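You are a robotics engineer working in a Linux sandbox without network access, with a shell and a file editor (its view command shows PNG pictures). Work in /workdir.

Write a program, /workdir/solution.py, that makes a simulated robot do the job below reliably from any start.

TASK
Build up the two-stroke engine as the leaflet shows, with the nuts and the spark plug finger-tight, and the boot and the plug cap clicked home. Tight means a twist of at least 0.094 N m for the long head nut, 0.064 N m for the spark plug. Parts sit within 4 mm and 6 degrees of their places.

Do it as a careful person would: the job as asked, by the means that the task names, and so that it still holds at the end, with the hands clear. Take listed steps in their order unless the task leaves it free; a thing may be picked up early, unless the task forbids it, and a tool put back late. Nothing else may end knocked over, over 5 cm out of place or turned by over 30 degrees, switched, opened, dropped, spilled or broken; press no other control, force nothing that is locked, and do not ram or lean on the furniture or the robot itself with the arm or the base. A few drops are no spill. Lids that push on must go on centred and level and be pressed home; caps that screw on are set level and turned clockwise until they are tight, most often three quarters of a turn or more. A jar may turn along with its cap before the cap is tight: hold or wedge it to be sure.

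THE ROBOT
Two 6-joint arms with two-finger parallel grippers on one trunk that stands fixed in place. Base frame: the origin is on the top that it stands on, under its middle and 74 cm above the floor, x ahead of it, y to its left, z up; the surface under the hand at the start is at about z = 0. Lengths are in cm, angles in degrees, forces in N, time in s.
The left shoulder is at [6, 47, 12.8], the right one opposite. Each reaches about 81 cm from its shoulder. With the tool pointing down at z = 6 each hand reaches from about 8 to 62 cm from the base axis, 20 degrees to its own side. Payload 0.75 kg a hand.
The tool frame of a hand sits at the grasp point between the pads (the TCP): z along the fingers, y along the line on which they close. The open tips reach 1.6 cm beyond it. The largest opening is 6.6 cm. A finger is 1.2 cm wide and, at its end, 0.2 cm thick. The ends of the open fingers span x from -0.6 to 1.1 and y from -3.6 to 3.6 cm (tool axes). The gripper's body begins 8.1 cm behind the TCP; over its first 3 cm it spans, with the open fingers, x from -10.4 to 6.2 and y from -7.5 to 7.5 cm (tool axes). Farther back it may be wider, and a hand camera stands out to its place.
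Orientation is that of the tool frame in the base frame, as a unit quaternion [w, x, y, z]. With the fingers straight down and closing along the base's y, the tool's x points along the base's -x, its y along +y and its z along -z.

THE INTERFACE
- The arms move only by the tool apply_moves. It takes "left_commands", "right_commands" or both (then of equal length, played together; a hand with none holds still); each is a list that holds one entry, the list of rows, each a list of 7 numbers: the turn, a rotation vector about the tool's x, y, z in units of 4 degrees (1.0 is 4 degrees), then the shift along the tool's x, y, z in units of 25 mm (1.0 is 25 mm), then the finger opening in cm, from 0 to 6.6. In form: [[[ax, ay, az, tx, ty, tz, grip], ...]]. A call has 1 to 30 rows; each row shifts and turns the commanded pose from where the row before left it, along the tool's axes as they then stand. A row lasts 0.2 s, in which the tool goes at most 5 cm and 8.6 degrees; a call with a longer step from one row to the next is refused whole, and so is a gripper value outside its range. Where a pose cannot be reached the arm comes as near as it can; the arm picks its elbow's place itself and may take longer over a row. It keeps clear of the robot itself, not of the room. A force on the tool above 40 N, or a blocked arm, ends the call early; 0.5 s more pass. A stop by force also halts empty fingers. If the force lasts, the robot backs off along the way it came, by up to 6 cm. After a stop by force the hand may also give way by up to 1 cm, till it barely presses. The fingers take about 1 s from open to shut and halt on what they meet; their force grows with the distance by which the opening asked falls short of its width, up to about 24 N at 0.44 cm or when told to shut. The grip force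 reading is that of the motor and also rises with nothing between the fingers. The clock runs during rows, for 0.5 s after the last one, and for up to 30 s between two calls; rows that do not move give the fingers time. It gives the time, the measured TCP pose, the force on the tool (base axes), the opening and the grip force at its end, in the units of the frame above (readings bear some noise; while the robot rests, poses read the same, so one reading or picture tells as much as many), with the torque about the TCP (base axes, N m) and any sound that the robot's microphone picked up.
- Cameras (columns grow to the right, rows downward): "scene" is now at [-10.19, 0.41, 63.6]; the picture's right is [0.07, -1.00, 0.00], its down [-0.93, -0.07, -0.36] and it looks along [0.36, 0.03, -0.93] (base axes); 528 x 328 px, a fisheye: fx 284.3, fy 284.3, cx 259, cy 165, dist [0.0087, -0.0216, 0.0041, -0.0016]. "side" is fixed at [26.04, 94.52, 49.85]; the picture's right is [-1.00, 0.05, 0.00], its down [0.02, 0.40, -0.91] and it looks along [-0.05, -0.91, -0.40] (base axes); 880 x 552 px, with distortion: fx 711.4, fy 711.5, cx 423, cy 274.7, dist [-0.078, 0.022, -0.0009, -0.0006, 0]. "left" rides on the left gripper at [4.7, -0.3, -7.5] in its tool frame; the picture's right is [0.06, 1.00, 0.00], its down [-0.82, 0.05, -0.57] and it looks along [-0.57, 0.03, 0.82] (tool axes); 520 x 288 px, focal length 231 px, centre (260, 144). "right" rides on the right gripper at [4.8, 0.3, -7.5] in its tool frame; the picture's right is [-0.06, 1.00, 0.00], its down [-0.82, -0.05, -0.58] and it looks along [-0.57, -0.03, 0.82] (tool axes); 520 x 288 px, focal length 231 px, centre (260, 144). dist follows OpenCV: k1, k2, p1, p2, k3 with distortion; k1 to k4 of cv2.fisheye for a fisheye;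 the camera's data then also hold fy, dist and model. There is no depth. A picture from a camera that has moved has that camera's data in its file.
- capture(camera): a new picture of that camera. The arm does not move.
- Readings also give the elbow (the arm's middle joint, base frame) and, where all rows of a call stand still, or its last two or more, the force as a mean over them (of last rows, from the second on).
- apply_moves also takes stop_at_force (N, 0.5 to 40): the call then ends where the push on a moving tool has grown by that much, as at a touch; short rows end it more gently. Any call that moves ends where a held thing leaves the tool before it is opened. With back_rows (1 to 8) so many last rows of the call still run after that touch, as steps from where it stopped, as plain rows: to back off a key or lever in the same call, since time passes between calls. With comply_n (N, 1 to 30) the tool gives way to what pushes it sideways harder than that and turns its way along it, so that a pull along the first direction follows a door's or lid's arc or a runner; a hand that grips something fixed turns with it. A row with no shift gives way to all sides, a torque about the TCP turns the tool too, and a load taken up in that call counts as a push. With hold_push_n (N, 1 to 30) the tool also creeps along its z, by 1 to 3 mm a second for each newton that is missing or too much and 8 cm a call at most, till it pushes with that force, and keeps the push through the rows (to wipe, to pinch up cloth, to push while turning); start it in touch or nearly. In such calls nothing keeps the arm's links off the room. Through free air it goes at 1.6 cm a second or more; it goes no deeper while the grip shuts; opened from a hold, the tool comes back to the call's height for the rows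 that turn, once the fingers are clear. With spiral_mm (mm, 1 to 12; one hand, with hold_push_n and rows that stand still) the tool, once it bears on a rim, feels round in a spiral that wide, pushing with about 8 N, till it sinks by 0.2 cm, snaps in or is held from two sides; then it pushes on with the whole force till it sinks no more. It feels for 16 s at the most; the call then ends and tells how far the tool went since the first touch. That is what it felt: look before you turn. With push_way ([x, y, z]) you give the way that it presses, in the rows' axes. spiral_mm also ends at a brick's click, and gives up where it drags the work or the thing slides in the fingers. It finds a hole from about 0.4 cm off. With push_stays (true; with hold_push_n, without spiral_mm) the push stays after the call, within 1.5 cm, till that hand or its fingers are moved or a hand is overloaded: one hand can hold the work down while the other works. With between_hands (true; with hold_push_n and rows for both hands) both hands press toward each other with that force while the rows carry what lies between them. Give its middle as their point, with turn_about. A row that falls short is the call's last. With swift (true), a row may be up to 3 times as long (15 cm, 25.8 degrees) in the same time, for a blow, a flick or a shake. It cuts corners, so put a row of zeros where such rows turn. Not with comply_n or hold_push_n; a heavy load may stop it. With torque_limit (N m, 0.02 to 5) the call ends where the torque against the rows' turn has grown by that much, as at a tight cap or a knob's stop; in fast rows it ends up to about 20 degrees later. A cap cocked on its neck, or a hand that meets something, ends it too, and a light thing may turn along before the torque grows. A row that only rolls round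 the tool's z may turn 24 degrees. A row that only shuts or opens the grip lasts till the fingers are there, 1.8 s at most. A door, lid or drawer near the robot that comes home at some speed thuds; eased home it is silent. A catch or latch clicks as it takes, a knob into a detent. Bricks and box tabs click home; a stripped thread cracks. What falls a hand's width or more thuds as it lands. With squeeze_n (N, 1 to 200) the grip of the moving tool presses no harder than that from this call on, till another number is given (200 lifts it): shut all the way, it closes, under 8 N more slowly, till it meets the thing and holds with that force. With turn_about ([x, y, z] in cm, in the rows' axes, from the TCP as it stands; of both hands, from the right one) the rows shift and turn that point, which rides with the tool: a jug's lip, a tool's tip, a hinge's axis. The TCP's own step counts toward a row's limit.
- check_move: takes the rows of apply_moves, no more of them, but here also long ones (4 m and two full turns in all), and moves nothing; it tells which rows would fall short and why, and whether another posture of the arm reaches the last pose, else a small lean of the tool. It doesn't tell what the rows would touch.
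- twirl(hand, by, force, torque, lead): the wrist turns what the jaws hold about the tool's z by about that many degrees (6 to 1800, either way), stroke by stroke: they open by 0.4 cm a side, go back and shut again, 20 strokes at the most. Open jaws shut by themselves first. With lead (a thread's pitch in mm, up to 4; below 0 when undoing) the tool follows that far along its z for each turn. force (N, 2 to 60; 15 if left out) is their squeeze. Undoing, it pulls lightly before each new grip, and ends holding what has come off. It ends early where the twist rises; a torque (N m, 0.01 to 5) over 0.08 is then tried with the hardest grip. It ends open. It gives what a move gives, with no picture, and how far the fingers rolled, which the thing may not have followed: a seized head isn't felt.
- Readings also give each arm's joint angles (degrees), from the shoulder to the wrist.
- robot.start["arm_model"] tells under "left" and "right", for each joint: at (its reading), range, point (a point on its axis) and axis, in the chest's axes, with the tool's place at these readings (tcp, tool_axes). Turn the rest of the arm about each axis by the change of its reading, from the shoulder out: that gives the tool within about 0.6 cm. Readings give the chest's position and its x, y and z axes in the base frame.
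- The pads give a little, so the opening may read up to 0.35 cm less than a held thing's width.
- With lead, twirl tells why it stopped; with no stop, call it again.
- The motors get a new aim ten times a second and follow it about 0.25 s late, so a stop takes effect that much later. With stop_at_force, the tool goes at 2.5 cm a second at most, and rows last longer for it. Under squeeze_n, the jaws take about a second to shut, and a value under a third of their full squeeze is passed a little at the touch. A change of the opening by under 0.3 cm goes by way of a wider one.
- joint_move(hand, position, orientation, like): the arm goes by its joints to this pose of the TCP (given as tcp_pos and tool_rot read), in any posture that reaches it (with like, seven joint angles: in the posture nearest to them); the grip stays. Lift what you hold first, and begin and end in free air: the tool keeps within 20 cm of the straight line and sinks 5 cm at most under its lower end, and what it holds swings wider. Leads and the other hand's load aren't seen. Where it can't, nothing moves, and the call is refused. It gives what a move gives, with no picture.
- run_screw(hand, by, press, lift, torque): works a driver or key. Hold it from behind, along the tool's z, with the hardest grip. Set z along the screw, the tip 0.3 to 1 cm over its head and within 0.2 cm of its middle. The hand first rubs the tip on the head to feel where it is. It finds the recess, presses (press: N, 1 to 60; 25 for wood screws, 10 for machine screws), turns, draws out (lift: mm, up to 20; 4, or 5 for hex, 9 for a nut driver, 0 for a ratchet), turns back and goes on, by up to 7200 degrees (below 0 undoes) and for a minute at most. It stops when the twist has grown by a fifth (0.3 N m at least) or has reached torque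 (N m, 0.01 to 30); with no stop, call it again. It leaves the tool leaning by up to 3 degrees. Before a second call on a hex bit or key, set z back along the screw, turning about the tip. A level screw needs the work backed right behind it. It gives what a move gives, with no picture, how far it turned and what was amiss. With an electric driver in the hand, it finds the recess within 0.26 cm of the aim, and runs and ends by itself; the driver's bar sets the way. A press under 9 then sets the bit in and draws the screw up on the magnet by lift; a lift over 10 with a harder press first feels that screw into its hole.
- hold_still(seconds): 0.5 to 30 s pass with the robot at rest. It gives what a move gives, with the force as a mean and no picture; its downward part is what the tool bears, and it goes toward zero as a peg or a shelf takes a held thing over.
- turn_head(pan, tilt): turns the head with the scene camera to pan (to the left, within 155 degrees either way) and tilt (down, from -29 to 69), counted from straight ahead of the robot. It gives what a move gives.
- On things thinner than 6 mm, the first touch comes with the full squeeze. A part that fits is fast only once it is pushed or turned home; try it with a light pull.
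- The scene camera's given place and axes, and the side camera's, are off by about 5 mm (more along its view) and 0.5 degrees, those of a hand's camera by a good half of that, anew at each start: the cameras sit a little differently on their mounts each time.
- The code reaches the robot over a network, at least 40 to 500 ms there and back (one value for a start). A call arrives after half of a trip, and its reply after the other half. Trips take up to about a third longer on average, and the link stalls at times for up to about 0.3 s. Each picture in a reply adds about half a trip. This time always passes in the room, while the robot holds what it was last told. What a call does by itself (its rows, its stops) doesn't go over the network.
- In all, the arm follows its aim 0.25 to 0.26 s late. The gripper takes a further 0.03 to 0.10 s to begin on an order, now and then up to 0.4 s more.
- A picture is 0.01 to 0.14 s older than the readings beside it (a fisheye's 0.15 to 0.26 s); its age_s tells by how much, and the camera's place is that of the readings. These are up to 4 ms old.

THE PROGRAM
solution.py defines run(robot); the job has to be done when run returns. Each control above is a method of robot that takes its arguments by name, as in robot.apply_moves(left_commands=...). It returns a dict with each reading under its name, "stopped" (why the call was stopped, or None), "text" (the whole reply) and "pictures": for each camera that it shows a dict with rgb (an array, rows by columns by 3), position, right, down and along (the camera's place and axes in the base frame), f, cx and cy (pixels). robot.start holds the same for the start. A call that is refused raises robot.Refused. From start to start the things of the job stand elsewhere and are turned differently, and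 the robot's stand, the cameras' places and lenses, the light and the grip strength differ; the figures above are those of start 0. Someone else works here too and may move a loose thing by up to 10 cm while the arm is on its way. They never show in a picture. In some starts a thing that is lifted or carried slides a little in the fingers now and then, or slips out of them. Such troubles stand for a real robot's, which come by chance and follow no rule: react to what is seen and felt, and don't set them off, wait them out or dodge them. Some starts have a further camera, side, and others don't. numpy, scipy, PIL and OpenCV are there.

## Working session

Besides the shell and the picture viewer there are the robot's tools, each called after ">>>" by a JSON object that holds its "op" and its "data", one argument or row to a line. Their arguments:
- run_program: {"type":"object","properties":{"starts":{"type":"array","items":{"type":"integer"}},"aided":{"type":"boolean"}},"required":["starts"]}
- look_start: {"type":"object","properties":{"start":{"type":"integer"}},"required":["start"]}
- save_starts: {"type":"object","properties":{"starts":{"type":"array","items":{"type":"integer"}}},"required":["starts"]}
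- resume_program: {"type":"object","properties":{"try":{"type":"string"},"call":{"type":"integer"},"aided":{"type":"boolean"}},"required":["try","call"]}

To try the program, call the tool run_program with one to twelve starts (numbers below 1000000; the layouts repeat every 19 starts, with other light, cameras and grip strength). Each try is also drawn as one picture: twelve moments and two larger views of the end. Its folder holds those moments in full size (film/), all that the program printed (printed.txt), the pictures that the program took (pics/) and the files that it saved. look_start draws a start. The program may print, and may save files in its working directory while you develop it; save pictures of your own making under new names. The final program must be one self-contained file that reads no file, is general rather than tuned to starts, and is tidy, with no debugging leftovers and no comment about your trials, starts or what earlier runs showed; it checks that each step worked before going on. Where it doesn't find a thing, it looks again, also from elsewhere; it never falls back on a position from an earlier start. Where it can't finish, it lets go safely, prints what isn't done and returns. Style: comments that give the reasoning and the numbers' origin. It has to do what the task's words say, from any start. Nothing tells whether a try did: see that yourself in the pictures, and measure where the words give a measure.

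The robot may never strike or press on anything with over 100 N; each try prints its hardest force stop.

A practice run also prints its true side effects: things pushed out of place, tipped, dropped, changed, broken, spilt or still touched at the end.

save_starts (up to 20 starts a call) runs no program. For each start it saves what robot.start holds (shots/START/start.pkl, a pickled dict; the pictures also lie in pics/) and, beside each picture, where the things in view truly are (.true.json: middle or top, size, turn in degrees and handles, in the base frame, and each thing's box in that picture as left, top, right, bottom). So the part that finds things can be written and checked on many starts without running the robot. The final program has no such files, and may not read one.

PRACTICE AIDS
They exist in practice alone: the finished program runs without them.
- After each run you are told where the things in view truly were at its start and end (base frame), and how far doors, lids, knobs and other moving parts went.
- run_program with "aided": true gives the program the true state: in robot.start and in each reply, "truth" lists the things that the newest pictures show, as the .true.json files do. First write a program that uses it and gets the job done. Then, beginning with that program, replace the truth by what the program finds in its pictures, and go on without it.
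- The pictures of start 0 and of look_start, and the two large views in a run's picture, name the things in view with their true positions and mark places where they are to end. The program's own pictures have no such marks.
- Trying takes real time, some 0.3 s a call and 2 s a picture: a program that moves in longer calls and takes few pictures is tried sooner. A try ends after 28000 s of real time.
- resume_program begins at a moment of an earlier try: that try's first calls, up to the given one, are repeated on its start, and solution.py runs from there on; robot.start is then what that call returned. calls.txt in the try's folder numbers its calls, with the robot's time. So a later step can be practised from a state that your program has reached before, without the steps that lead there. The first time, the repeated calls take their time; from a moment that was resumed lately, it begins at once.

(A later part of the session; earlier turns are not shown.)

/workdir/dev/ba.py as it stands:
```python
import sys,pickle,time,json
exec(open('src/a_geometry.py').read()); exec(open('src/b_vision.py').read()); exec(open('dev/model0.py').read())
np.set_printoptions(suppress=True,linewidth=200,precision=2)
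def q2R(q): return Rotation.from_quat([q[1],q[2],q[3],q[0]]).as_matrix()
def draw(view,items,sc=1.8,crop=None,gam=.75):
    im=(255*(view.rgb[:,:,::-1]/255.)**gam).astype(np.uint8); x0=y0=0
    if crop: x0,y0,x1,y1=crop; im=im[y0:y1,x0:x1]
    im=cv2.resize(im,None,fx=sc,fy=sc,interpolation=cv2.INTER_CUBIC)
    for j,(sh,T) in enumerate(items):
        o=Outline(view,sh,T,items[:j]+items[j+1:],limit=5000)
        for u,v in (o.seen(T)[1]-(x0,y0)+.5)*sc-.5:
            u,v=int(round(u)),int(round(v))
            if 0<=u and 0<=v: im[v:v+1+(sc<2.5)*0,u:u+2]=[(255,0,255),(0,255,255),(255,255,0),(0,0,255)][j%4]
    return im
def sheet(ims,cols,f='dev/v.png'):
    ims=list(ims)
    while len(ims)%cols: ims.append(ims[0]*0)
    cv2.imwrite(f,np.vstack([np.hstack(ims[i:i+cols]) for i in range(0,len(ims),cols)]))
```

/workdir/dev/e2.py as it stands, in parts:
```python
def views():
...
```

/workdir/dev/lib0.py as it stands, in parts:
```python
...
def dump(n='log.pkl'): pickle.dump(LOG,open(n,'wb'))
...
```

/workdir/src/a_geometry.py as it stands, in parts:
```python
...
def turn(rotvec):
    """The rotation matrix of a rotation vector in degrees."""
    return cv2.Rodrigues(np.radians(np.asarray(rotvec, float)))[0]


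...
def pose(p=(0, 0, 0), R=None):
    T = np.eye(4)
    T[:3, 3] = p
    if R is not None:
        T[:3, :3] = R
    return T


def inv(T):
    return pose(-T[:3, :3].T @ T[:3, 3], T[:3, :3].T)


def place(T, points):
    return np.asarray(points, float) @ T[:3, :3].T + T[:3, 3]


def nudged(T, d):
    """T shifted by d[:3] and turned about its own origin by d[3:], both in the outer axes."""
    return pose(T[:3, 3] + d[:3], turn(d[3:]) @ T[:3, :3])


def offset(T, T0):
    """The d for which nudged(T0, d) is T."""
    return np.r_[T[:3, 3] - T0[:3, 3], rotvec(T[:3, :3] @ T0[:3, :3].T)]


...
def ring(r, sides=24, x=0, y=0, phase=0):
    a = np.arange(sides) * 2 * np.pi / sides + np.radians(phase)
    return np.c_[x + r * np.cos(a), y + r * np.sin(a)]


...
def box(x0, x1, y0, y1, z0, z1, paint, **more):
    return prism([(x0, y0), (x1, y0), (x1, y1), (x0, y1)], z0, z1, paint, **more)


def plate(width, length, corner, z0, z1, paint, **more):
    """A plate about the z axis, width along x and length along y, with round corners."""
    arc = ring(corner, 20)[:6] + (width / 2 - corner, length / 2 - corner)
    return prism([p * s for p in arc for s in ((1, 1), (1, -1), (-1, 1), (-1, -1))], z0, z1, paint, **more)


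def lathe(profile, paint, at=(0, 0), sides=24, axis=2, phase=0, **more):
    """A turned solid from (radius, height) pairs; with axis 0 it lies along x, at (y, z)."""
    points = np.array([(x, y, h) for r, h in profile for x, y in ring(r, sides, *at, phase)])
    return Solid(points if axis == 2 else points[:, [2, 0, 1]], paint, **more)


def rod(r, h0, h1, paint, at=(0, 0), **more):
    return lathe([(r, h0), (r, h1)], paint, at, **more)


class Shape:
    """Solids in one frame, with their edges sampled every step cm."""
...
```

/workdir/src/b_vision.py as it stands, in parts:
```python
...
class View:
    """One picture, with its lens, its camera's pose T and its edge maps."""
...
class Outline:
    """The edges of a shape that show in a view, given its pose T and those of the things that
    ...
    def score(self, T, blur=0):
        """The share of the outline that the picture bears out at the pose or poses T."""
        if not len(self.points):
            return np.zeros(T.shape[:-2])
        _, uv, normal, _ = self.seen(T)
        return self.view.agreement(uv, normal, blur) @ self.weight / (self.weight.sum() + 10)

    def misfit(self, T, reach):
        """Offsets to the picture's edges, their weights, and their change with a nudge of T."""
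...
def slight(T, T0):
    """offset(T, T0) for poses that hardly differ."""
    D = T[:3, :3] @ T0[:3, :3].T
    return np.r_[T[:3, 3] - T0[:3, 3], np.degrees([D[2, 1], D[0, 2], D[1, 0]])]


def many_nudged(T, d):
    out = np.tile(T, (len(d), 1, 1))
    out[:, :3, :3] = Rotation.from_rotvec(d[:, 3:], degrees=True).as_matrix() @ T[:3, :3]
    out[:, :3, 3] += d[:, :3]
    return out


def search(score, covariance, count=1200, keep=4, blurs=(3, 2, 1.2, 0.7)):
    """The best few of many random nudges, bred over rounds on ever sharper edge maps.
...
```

View /workdir/dev/v.png

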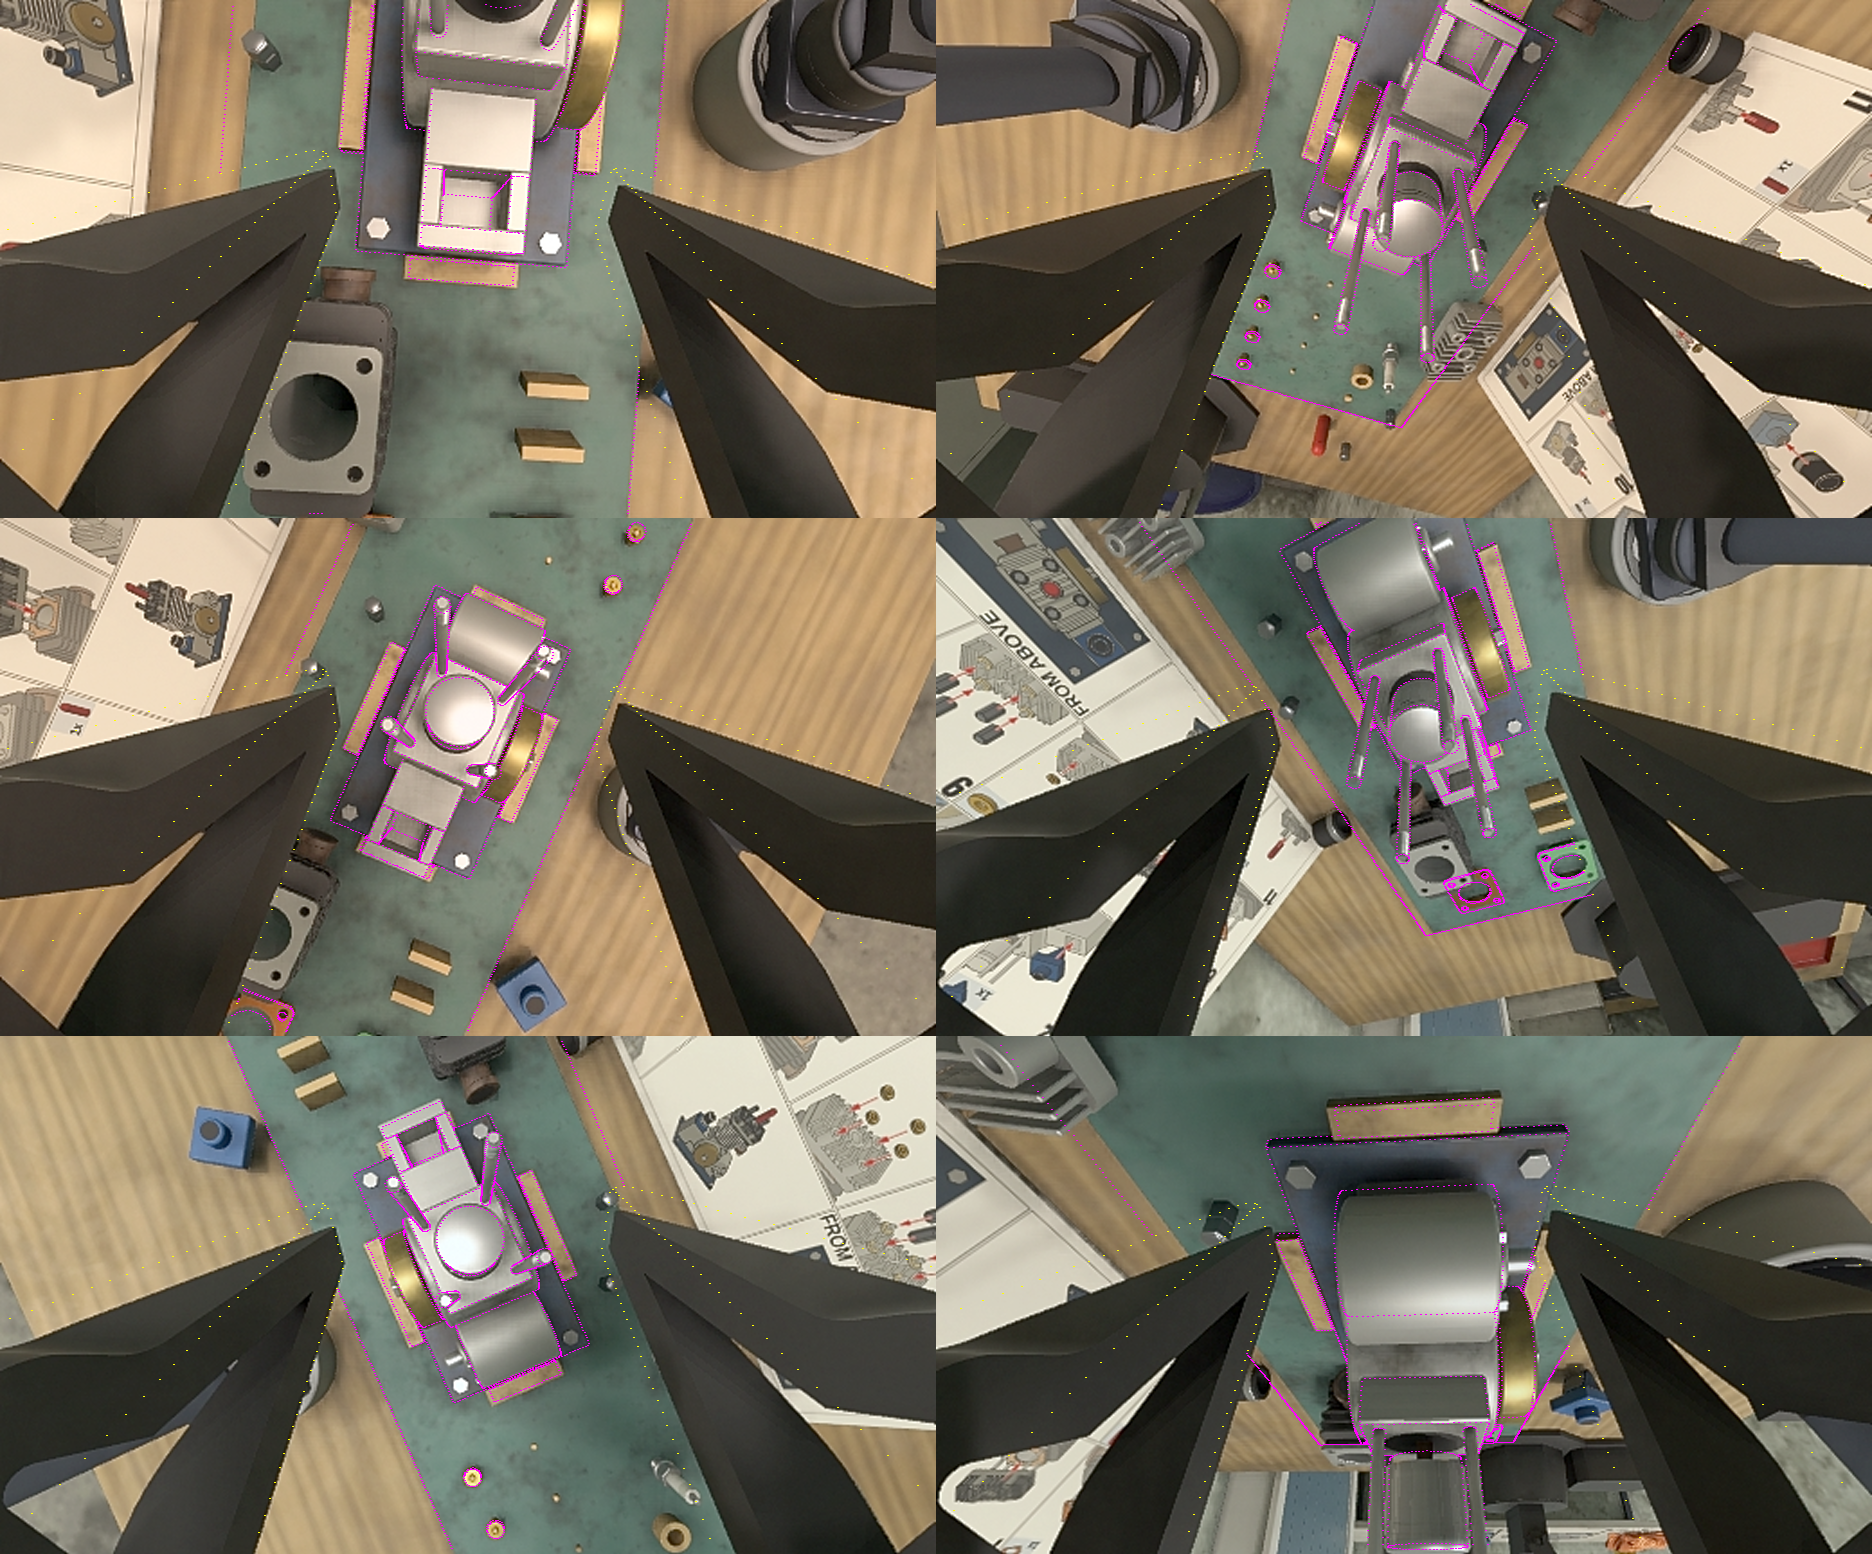

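```bash
cd /workdir; cat > dev/ba2.py <<'E'
# bundle adjustment with shape parameters
import copy
_Solid=Solid
class Rec(_Solid):
    base=None;n=0
    def __init__(s,points,paint,bores=(),edged=True):
        if Rec.base is None: _Solid.__init__(s,points,paint,bores,edged); s.raw=np.array(points,float); Rec.made.append(s); return
        b=Rec.base[Rec.n]; Rec.n+=1; s.__dict__.update(b.__dict__); pts=np.array(points,float); s.same=np.abs(pts-b.raw).max()<1e-12 and np.array_equal(bores,b.bores)
        class H: pass
        s.hull=H(); s.hull.points=pts; s.hull.simplices=b.hull.simplices; s.hull.neighbors=b.hull.neighbors; s.hull.equations=b.hull.equations
        s.bores=bores; s.low,s.high=pts.min(0),pts.max(0); s.b=b
    def edges(s,step):
        if hasattr(s,'b') and s.same: return s.b.cache
        r=_Solid.edges(s,step)
        if not hasattr(s,'b'): s.cache=r
        return r
Solid=Rec
class Par(dict):
    def __call__(s,k,v): return s.setdefault(k,v)
def build(fn,P,step,free=True):
    Rec.base=None;Rec.made=[]; sh=Shape(fn(P),step); base=Rec.made; D={}
    for k in (P if free else []):
        Q=Par(P); Q[k]+=1e-5; Rec.base=base; Rec.n=0
        ss=fn(Q)
        if all(s.same for s in ss): continue
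        e=np.vstack([s.edges(step) for s in ss if s.edged])[:,:3]
        if len(e)==len(sh.edge): D[k]=(e-sh.edge)/1e-5
        else: print('topology',k)
    Rec.base=None
    return sh,D
def adjust(views,cams,cam0,bodies,P,reach,camcov,parsig=.5,occl=None,fixed=()):
    """views: dict id->View; cams: id->camera pose; bodies: name->dict(fn,step,T,T0,sig,views)"""
    B={n:build(b['fn'],P,b['step']) for n,b in bodies.items()}
    keys=[k for k in P if k not in fixed]; ids=list(views); bn=list(bodies)
    N=6*len(ids)+6*len(bn)+len(keys); H=np.zeros((N,N)); g=np.zeros(N); tot=[0,0]; pb=6*len(ids); pk=pb+6*len(bn)
    for a,i in enumerate(ids):
        v=views[i]; C=inv(cams[i]); items={n:(B[n][0],C@bodies[n]['T']) for n in bn}
        for bi,n in enumerate(bn):
            sh,T=items[n]; b=bodies[n]
            if b.get('views') is not None and i not in b['views']: continue
            o=Outline(v,sh,T,[x for m,x in items.items() if m!=n]+occl(i),limit=2500)
            if len(o.points)<5: continue
            gap,w,J=o.misfit(T,reach); w=w/(1+(gap/(.4*reach))**2)**2
            Jb=J@np.kron(np.eye(2),C[:3,:3])
            Jc=J@np.array([slight(inv(nudged(cams[i],1e-4*e))@b['T'],T) for e in np.eye(6)]).T/1e-4
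            cols=list(range(6*a,6*a+6))+list(range(pb+6*bi,pb+6*bi+6)); Js=[Jc,Jb]; Jl=J[:,:3]@T[:3,:3]
            for k,d in B[n][1].items():
                if k in keys: cols.append(pk+keys.index(k)); Js.append((Jl*d[o.index]).sum(1)[:,None])
            Jf=np.hstack(Js); H[np.ix_(cols,cols)]+=Jf.T@(Jf*w[:,None]); g[cols]+=Jf.T@(w*gap); tot[0]+=(w*gap**2).sum(); tot[1]+=w.sum()
        m,I=camcov(i); s=slice(6*a,6*a+6); H[s,s]+=I; g[s]-=I@offset(cams[i],m)
    for bi,n in enumerate(bn):
        b=bodies[n]; I=np.diag(1/np.array(b['sig'])**2); s=slice(pb+6*bi,pb+6*bi+6); H[s,s]+=I; g[s]-=I@offset(b['T'],b['T0'])
    for j,k in enumerate(keys): H[pk+j,pk+j]+=1/parsig**2
    d=np.linalg.solve(H,g); sd=np.sqrt(np.diag(np.linalg.inv(H)))
    for a,i in enumerate(ids): cams[i]=nudged(cams[i],d[6*a:6*a+6])
    for bi,n in enumerate(bn): bodies[n]['T']=nudged(bodies[n]['T'],d[pb+6*bi:pb+6*bi+6])
    for j,k in enumerate(keys): P[k]+=d[pk+j]
    print('reach',reach,'rms',np.sqrt(tot[0]/tot[1]).round(3),'w',round(tot[1]),flush=True)
    return {n:B[n][0] for n in bn},dict(zip(keys,sd[pk:]))
E
cat > dev/model1.py <<'E'
def studs(P): return [(x*P('sx',2.1),y*P('sy',2.4)) for x in(-1,1) for y in(-1,1)]
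def crank(P):
    pz=P('plate_z',1.5); dz=P('deck_z',11.2); ix=P('in_x',2.3); iz=P('in_z',8.7); px=P('pk_x',1.5); p0=P('pk0',7.1); p1=P('pk1',9.6); cz=P('case_z',6.); pf=P('pk_floor',5.6)
    S=[box(-6.5,6.5,-11,11,.9,pz,'navy'),box(-P('deck_x',2.9),P('deck_x',2.9),-P('deck_y',3.3),P('deck_y',3.3),8,dz,'alu'),
    rod(P('case_r',4.5),-P('case_x',3.6),P('case_x',3.6),'alu',(0,cz),axis=0,sides=32),rod(P('fly_r',3.7),P('fly0',-5.5),P('fly1',-3.9),'brass',(0,cz),axis=0,sides=32),
    rod(P('gear_r',2.9),-P('gear_x',3.3),P('gear_x',3.3),'alu',(P('gear_y',-7.2),P('gear_z',4.5)),axis=0,sides=32),
    box(-ix,ix,3,p0,pz,iz,'alu'),box(-ix,ix,p1,P('in_y',10.5),pz,iz,'alu'),box(-ix,-px,p0,p1,pz,iz,'alu'),box(px,ix,p0,p1,pz,iz,'alu'),box(-px,px,p0,p1,pz,pf,'alu'),
    rod(P('pis_r',1.8),P('pis0',12),P('pis1',15.7),'alu',sides=32),rod(P('mouth_r',2.),dz-.1,dz+.01,'black',sides=32)]
    S+=[rod(P('stud_r',.3),dz,P('stud_z',22.1),'steel',s,sides=16) for s in studs(P)]
    S+=[rod(P('bolt_r',.58),pz,P('bolt_z',1.8),'steel',(x*P('bolt_x',5.2),y*P('bolt_y',9.7)),sides=12) for x in(-1,1) for y in(-1,1)]
    return S
def bench(P):
    a,b,c,z=P('st_a',6.7),P('st_b',7.9),P('st_c',5),P('st_z',1.5); d,e,f=P('st_d',11.2),P('st_e',12.4),P('st_f',3.2)
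    S=[box(P('mat_x0',-12),P('mat_x1',14),P('mat_y0',-37.5),P('mat_y1',37.5),0,.9,'mat'),box(-b,-a,-c,c,.9,z,'wood'),box(a,b,-c,c,.9,z,'wood'),box(-f,f,d,e,.9,z,'wood'),box(-f,f,-e,-d,.9,z,'wood')]
    h0,h1,hz=P('h_x0',-7.5),P('h_x1',-4.5),P('h_z',3.4)
    S+=[box(h0,h1,P('h_y0',18.6),P('h_y1',19.4),.9,hz,'wood'),box(h0,h1,P('h_y2',21.9),P('h_y3',22.7),.9,hz,'wood')]
    rx,ry=P('ring_x',5.5),P('ring_y',-28)
    S+=[rod(P('ring_r',1.2),.9,P('ring_z',2.3),'wood',(rx,ry),bores=[(rx,ry,P('ring_b',.65))])]
    S+=[rod(P('post_r',.45),.9,1.8,'wood',(-7.5,-17.5-5*i),sides=16) for i in range(4)]
    S+=[rod(P('pin_r',.25),1.8,P('pin_z',2.25),'wood',(-7.5,-17.5-5*i),sides=16) for i in range(4)]
    return S
def washer(P): return [rod(P('w_r',.75),0,P('w_t',.3),'brass',bores=[(0,0,P('w_b',.35))])]
def green(P): return [plate(P('g_w',5.8),P('g_l',7),P('g_c',.6),0,P('g_t',.2),'green',bores=[(0,0,P('g_b',1.95))]+[(x,y,P('g_h',.38)) for x,y in studs(P)])]
def copper(P): return [plate(P('c_w',5.8),P('c_l',6.6),P('c_c',.6),0,P('c_t',.2),'copper',bores=[(0,0,P('c_b',1.95))]+[(x,y,P('c_h',.38)) for x,y in studs(P)])]
def barrel(P):
    bo=[(0,0,P('b_b',1.9))]+[(x,y,P('b_h',.38)) for x,y in studs(P)]
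    S=[plate(P('b_w',5.8),P('b_l',6.8),P('b_c',.6),P('b_f',6.1),6.6,'alu',bores=bo),plate(5.8,P('b_l0',7),.6,0,P('b_f0',.6),'iron',bores=bo)]
    for i in range(6):
        z=P('fin_z',5.5)-i*P('fin_p',.8); S.append(plate(5.8,P('fin_l',10.4),P('fin_c',1.),z-P('fin_t',.25),z,'iron',bores=bo))
    S.append(rod(2.4,.3,6.3,'iron',bores=bo[:1],edged=False))
    ez=P('ex_z',2.6)
    S.append(Solid([(x,y,z) for x,z in ring(P('ex_r',1.1),24,0,ez) for y in(-3,-6.3)],'rust')); S.append(Solid([(x,y,z) for x,z in ring(P('ex_R',1.3),24,0,ez) for y in(P('ex_y0',-6.3),P('ex_y1',-6.8))],'rust'))
    return S
def head(P):
    bo=[(0,0,P('hd_b',.62))]+[(x,y,P('hd_h',.38)) for x,y in studs(P)]; z=P('hd_z',1.2)
    S=[plate(P('hd_w',5.8),P('hd_l',10.4),P('hd_c',1.),0,z,'alu',bores=bo),rod(P('hd_R',1.0),z,P('hd_pz',2.8),'alu',bores=bo[:1])]
    S+=[rod(P('hd_r',.72),z,P('hd_bz',2.8),'alu',b[:2],bores=[b]) for b in bo[1:]]
    t=P('hf_t',.1); fz=P('hf_z',2.7); fw=P('hf_w',2.7)
    for s in(-1,1):
        for k,y in(('hf1',1.25),('hf3',3.6),('hf4',4.2),('hf5',4.8)): y=s*P(k,y); S.append(box(-fw,fw,y-t,y+t,z,fz,'alu'))
        y=s*P('sy',2.4); S.append(box(-1.4,1.4,y-t,y+t,z,fz,'alu')); y=s*P('hf0',.42)
        S+=[box(.9,fw,y-t,y+t,z,fz,'alu'),box(-fw,-.9,y-t,y+t,z,fz,'alu')]
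    return S
def reed(P):
    a,b,z0,z1=P('r_x',2.2),P('r_y',2.3),P('r_z0',2.6),P('r_z1',3.5); wx,wy,wt=P('r_wx',1.4),P('r_wy',1.1),P('r_wt',.15); r=P('r_r',1.05); z=P('r_top',4.8)
    return [box(-a,a,-b,b,z0,z1,'blue'),lathe([(r,z1),(r,z-.2),(r-.2,z)],'blue'),Solid([(x*wx,y*w,h) for x in(-1,1) for y in(-1,1) for w,h in((wy,z0),(wy,P('r_wz',2.)),(wt,0))],'blue')]
def boot(P):
    bo=[(0,0,P('bt_b',1.1))]
    return [rod(P('bt_r',1.55),0,3.2,'rubber',bores=bo),rod(P('bt_R',1.6),P('bt_0',2.2),P('bt_1',2.9),'steel',bores=bo)]
def plug(P):
    z0,z1,z2,z3,z4=P('p0',1.1),P('p1',1.4),P('p2',1.9),P('p3',2.8),P('p4',5.8)
    return [rod(P('p_t',.6),0,z0,'steel'),rod(P('p_s',.9),z0,z1,'steel'),rod(P('p_n',.7),z1,z2,'steel'),rod(P('p_h',.92),z2,z3,'steel',sides=6),rod(P('p_i',.55),z3,z4,'white'),rod(P('p_k',.27),z4,P('p5',6.7),'steel',sides=16)]
def cap(P):
    r=P('k_r',.93); z=P('k_z',4.4); t=P('k_t',5.3)
    return [lathe([(r,0)]+[(r*np.cos(a),z+(t-z)*np.sin(a)) for a in np.radians([0,25,50,75])],'red')]
def nut(P): return [rod(P('n_r',.75),0,P('n_z',2.2),'steel',sides=6)]
E
cat > dev/t.py <<'E'
exec(open('dev/ba.py').read()); exec(open('dev/ba2.py').read()); exec(open('dev/model1.py').read())
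L=pickle.load(open('runs/004_start0/log.pkl','rb')); p0=pickle.load(open('dev/p0.pkl','rb'))
Rec.made=[]
fing=Shape([Solid([(x,s*y,z) for x,y,z in[(-.6,3.1,1.7),(1.3,3.1,1.7),(-.6,3.7,1.7),(1.3,3.7,1.7),(-2,3.,-6),(2.6,3.,-6),(-2,9,-6),(2,9,-6),(1.5,6.5,-3)]],'black') for s in(-1,1)])
V={i:View(l['pic']) for i,l in enumerate(L)}; tool={i:pose(l['read'][l['hand']+'_tcp_pos'],q2R(l['read'][l['hand']+'_tool_rot'])) for i,l in enumerate(L)}
M={i:inv(tool[i])@V[i].T for i in V}
mean={'left':np.array([-.35,-.2,0,-1.2,2.2,1.8]),'right':np.array([.25,0,-.3,-.3,-.8,-.1])}
cams={i:nudged(tool[i],p0[i][1] if i in p0 and i not in(0,3,16,17) else mean[L[i]['hand']])@M[i] for i in V}
cam0={i:nudged(tool[i],mean[L[i]['hand']])@M[i] for i in V}
P=Par(); E=np.array([19.5,1.5,0]); bodies={}
def add(n,fn,step,p,R=None,sig=(.01,)*6,views=None): T=pose(p,R); bodies[n]=dict(fn=fn,step=step,T=T,T0=T,sig=sig,views=views)
add('crank',crank,.2513,E); add('bench',bench,.3013,E)
for i in range(4): add(f'w{i}',washer,.1513,(12,-16-5*i,1.8),sig=(.03,.03,.03,.1,.1,.1))
add('green',green,.2013,(13.5,31.5,1.9),sig=(.03,.03,.03,.1,.1,.1));add('copper',copper,.2013,(25,31.5,1.9),sig=(.03,.03,.03,.1,.1,.1))
add('barrel',barrel,.2513,(26,20.5,.9),sig=(.05,.5,.02,.1,.1,.3))
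R=turn([0,17,0])@turn([0,0,2]); add('head',head,.2513,np.array([33.9,-17.1,2.2])-R[:,2]*1.4,R,sig=(.05,.05,.05,1,1,1))
add('reed',reed,.1513,(4.4,19.1,0),turn([0,0,57]),sig=(.04,.04,.02,.2,.2,1))
R=turn([0,0,7])@turn([0,-90,0]); add('boot',boot,.1513,np.array([36.4,16.2,1.6])-R[:,2]*1.6,R,sig=(.04,.04,.04,.1,1,5))
add('plug',plug,.1013,(27.5,-22,.9),turn([0,0,85]),sig=(.04,.04,.02,.2,.2,5));add('cap',cap,.1513,(24.9,-40.3,0),sig=(.04,.04,.02,.2,.2,.1))
for j,(x,y,z,a) in enumerate([(29.7,-5.3,.9,-34),(32.3,-33.6,.9,-28),(32.3,1.4,.9,21),(29.8,-45,0,-26)]): add(f'nut{j}',nut,.1013,(x,y,z),turn([0,0,a+90]),sig=(.04,.04,.02,.2,.2,3))
occl=lambda i:[(fing,inv(M[i]))]
S={n:build(b['fn'],P,b['step'],False)[0] for n,b in bodies.items()}
allsh=Shape([Solid(place(bodies[n]['T'],s.points),s.paint,[(*place(bodies[n]['T'],[x,y,0])[:2],r) for x,y,r in s.bores] if n not in('boot','head') else ()) for n in S for s in S[n].solids])
cov=np.diag(np.array([.25,.25,.25,1,1,1])**2)
for i in list(range(42,61))+[0,3,16,17]:
    T=nudged(tool[i],mean[L[i]['hand']]); o=Outline(V[i],allsh,inv(T@M[i]),occl(i),limit=500)
    d=search(lambda D,b:o.score(np.linalg.inv(many_nudged(T,D)@M[i]),b),cov)[0]; cams[i]=nudged(T,d)@M[i]
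I=np.diag(1/np.array([.4,.4,.4,1.2,1.2,1.2])**2)
for r in(6,5,4,3,3,2,2,1.5): S,sd=adjust(V,cams,cam0,bodies,P,r,lambda i:(cam0[i],I),occl=occl,parsig=.15)
print({k:(round(float(v),2),round(float(sd[k]),2)) for k,v in P.items()})
for n,b in bodies.items(): print(n,offset(b['T'],b['T0']),end='; ')
pickle.dump((cams,{n:b['T'] for n,b in bodies.items()},dict(P)),open('dev/ba0.pkl','wb'))
sheet([draw(V[i],[(S[n],inv(cams[i])@bodies[n]['T']) for n in S]+occl(i),2.8,(180,10,340,170)) for i in(6,7,8,10,12,13,16,19,46,48,51,52)],4)
E
time python3 dev/t.py
```

```text
reach 6 rms 1.058 w 80601
reach 5 rms 0.772 w 88749
reach 4 rms 0.59 w 89905
reach 3 rms 0.454 w 86315
reach 3 rms 0.434 w 88437
reach 2 rms 0.326 w 78395
reach 2 rms 0.319 w 79610
reach 1.5 rms 0.262 w 71425
{'plate_z': (1.57, 0.01), 'deck_z': (11.18, 0.01), 'in_x': (2.36, 0.0), 'in_z': (8.57, 0.01), 'pk_x': (1.53, 0.0), 'pk0': (7.08, 0.01), 'pk1': (9.73, 0.01), 'case_z': (6.16, 0.01), 'pk_floor': (5.89, 0.02), 'deck_x': (2.94, 0.0), 'deck_y': (3.49, 0.01), 'case_r': (4.44, 0.01), 'case_x': (3.55, 0.0), 'fly_r': (3.82, 0.01), 'fly0': (-5.52, 0.01), 'fly1': (-3.68, 0.01), 'gear_r': (2.86, 0.01), 'gear_x': (3.2, 0.01), 'gear_y': (-7.18, 0.01), 'gear_z': (4.96, 0.01), 'in_y': (10.77, 0.0), 'pis_r': (1.91, 0.0), 'pis0': (12.37, 0.01), 'pis1': (15.9, 0.01), 'mouth_r': (2.07, 0.0), 'sx': (2.1, 0.0), 'sy': (2.5, 0.0), 'stud_r': (0.27, 0.0), 'stud_z': (21.96, 0.01), 'bolt_r': (0.64, 0.0), 'bolt_z': (2.07, 0.01), 'bolt_x': (5.21, 0.0), 'bolt_y': (9.71, 0.01), 'st_a': (6.62, 0.0), 'st_b': (8.07, 0.0), 'st_c': (5.0, 0.01), 'st_z': (1.55, 0.0), 'st_d': (11.13, 0.0), 'st_e': (12.6, 0.0), 'st_f': (3.48, 0.0), 'mat_x0': (-11.96, 0.0), 'mat_x1': (13.95, 0.0), 'mat_y0': (-37.86, 0.01), 'mat_y1': (37.96, 0.01), 'h_x0': (-7.72, 0.01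), 'h_x1': (-4.23, 0.01), 'h_z': (3.56, 0.01), 'h_y0': (18.59, 0.01), 'h_y1': (19.62, 0.02), 'h_y2': (22.19, 0.01), 'h_y3': (22.54, 0.02), 'ring_x': (5.48, 0.02), 'ring_y': (-28.02, 0.02), 'ring_r': (1.14, 0.01), 'ring_z': (2.3, 0.03), 'ring_b': (0.73, 0.01), 'post_r': (0.5, 0.01), 'pin_r': (0.24, 0.0), 'pin_z': (2.2, 0.01), 'w_r': (0.74, 0.0), 'w_t': (0.26, 0.01), 'w_b': (0.34, 0.0), 'g_w': (5.8, 0.01), 'g_l': (7.0, 0.01), 'g_c': (0.6, 0.02), 'g_t': (0.0, 0.01), 'g_b': (2.13, 0.0), 'g_h': (0.41, 0.0), 'c_w': (5.81, 0.01), 'c_l': (6.61, 0.01), 'c_c': (0.6, 0.01), 'c_t': (0.0, 0.01), 'c_b': (2.13, 0.0), 'c_h': (0.41, 0.0), 'b_b': (2.02, 0.0), 'b_h': (0.36, 0.0), 'b_w': (5.82, 0.01), 'b_l': (6.81, 0.01), 'b_c': (0.6, 0.01), 'b_f': (6.21, 0.01), 'b_l0': (6.78, 0.02), 'b_f0': (0.6, 0.02), 'fin_z': (5.68, 0.0), 'fin_p': (0.84, 0.0), 'fin_l': (10.38, 0.01), 'fin_c': (0.9, 0.01), 'fin_t': (0.3, 0.0), 'ex_z': (2.03, 0.02), 'ex_r': (1.29, 0.02), 'ex_R': (1.53, 0.01), 'ex_y0': (-6.23, 0.01), 'ex_y1': (-6.79, 0.01), 'hd_b': (0.72, 0.01), 'hd_h': (0.37, 0.0), 'hd_z': (1.09, 0.01), 'hd_w': (5.72, 0.01), 'hd_l': (10.33, 0.01), 'hd_c': (0.72, 0.02), 'hd_R': (1.14, 0.0), 'hd_pz': (2.8, 0.01), 'hd_r': (0.8, 0.0), 'hd_bz': (2.8, 0.01), 'hf_t': (0.12, 0.0), 'hf_z': (2.7, 0.01), 'hf_w': (2.72, 0.0), 'hf1': (1.35, 0.0), 'hf3': (3.69, 0.0), 'hf4': (4.34, 0.0), 'hf5': (4.98, 0.0), 'hf0': (0.45, 0.0), 'r_x': (2.17, 0.0), 'r_y': (2.24, 0.0), 'r_z0': (2.47, 0.02), 'r_z1': (3.52, 0.02), 'r_wx': (1.37, 0.01), 'r_wy': (1.12, 0.05), 'r_wt': (0.2, 0.02), 'r_r': (1.03, 0.0), 'r_top': (4.81, 0.02), 'r_wz': (1.72, 0.09), 'bt_b': (1.52, 0.02), 'bt_r': (1.63, 0.0), 'bt_R': (1.68, 0.01), 'bt_0': (2.08, 0.01), 'bt_1': (2.82, 0.01), 'p0': (1.3, 0.02), 'p1': (1.33, 0.02), 'p2': (1.51, 0.02), 'p3': (2.7, 0.02),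 'p4': (5.72, 0.02), 'p_t': (0.62, 0.01), 'p_s': (0.94, 0.01), 'p_n': (0.76, 0.01), 'p_h': (0.91, 0.0), 'p_i': (0.54, 0.0), 'p_k': (0.26, 0.01), 'p5': (6.59, 0.02), 'k_r': (0.91, 0.01), 'k_z': (4.34, 0.09), 'k_t': (5.43, 0.05), 'n_r': (0.74, 0.0), 'n_z': (2.16, 0.01)}
crank [0.01 0.01 0.04 0.01 0.   0.  ]; bench [-0.01  0.   -0.03 -0.02 -0.01 -0.  ]; w0 [ 0.   -0.01 -0.01  0.01 -0.   -0.  ]; w1 [-0. -0.  0.  0.  0. -0.]; w2 [-0.    0.01  0.01 -0.    0.    0.  ]; w3 [ 0.01 -0.   -0.   -0.01 -0.   -0.  ]; green [ 0.01  0.01  0.11 -0.04  0.09  0.  ]; copper [ 0.    0.    0.11 -0.    0.03 -0.  ]; barrel [ 0.01  0.01 -0.05  0.05  0.03  0.  ]; head [-0.02 -0.02 -0.01 -0.02  0.38  0.15]; reed [ 0.03  0.01  0.    0.18 -0.15 -0.16]; boot [-0.04 -0.04 -0.07 -0.   -0.51  0.39]; plug [ 0.03 -0.01  0.03  0.07 -0.11 -0.56]; cap [ 0.02 -0.08 -0.    0.12 -0.09 -0.  ]; nut0 [ 0.   -0.01 -0.02 -0.07  0.    0.57]; nut1 [ 0.    0.06 -0.01  0.06  0.04 -0.63]; nut2 [-0.    0.01 -0.04  0.03 -0.02  0.52]; nut3 [-0.02 -0.07 -0.01  0.06  0.04  0.1 ]; 
real	1m41.949s
user	2m13.843s
sys	0m4.841s
```

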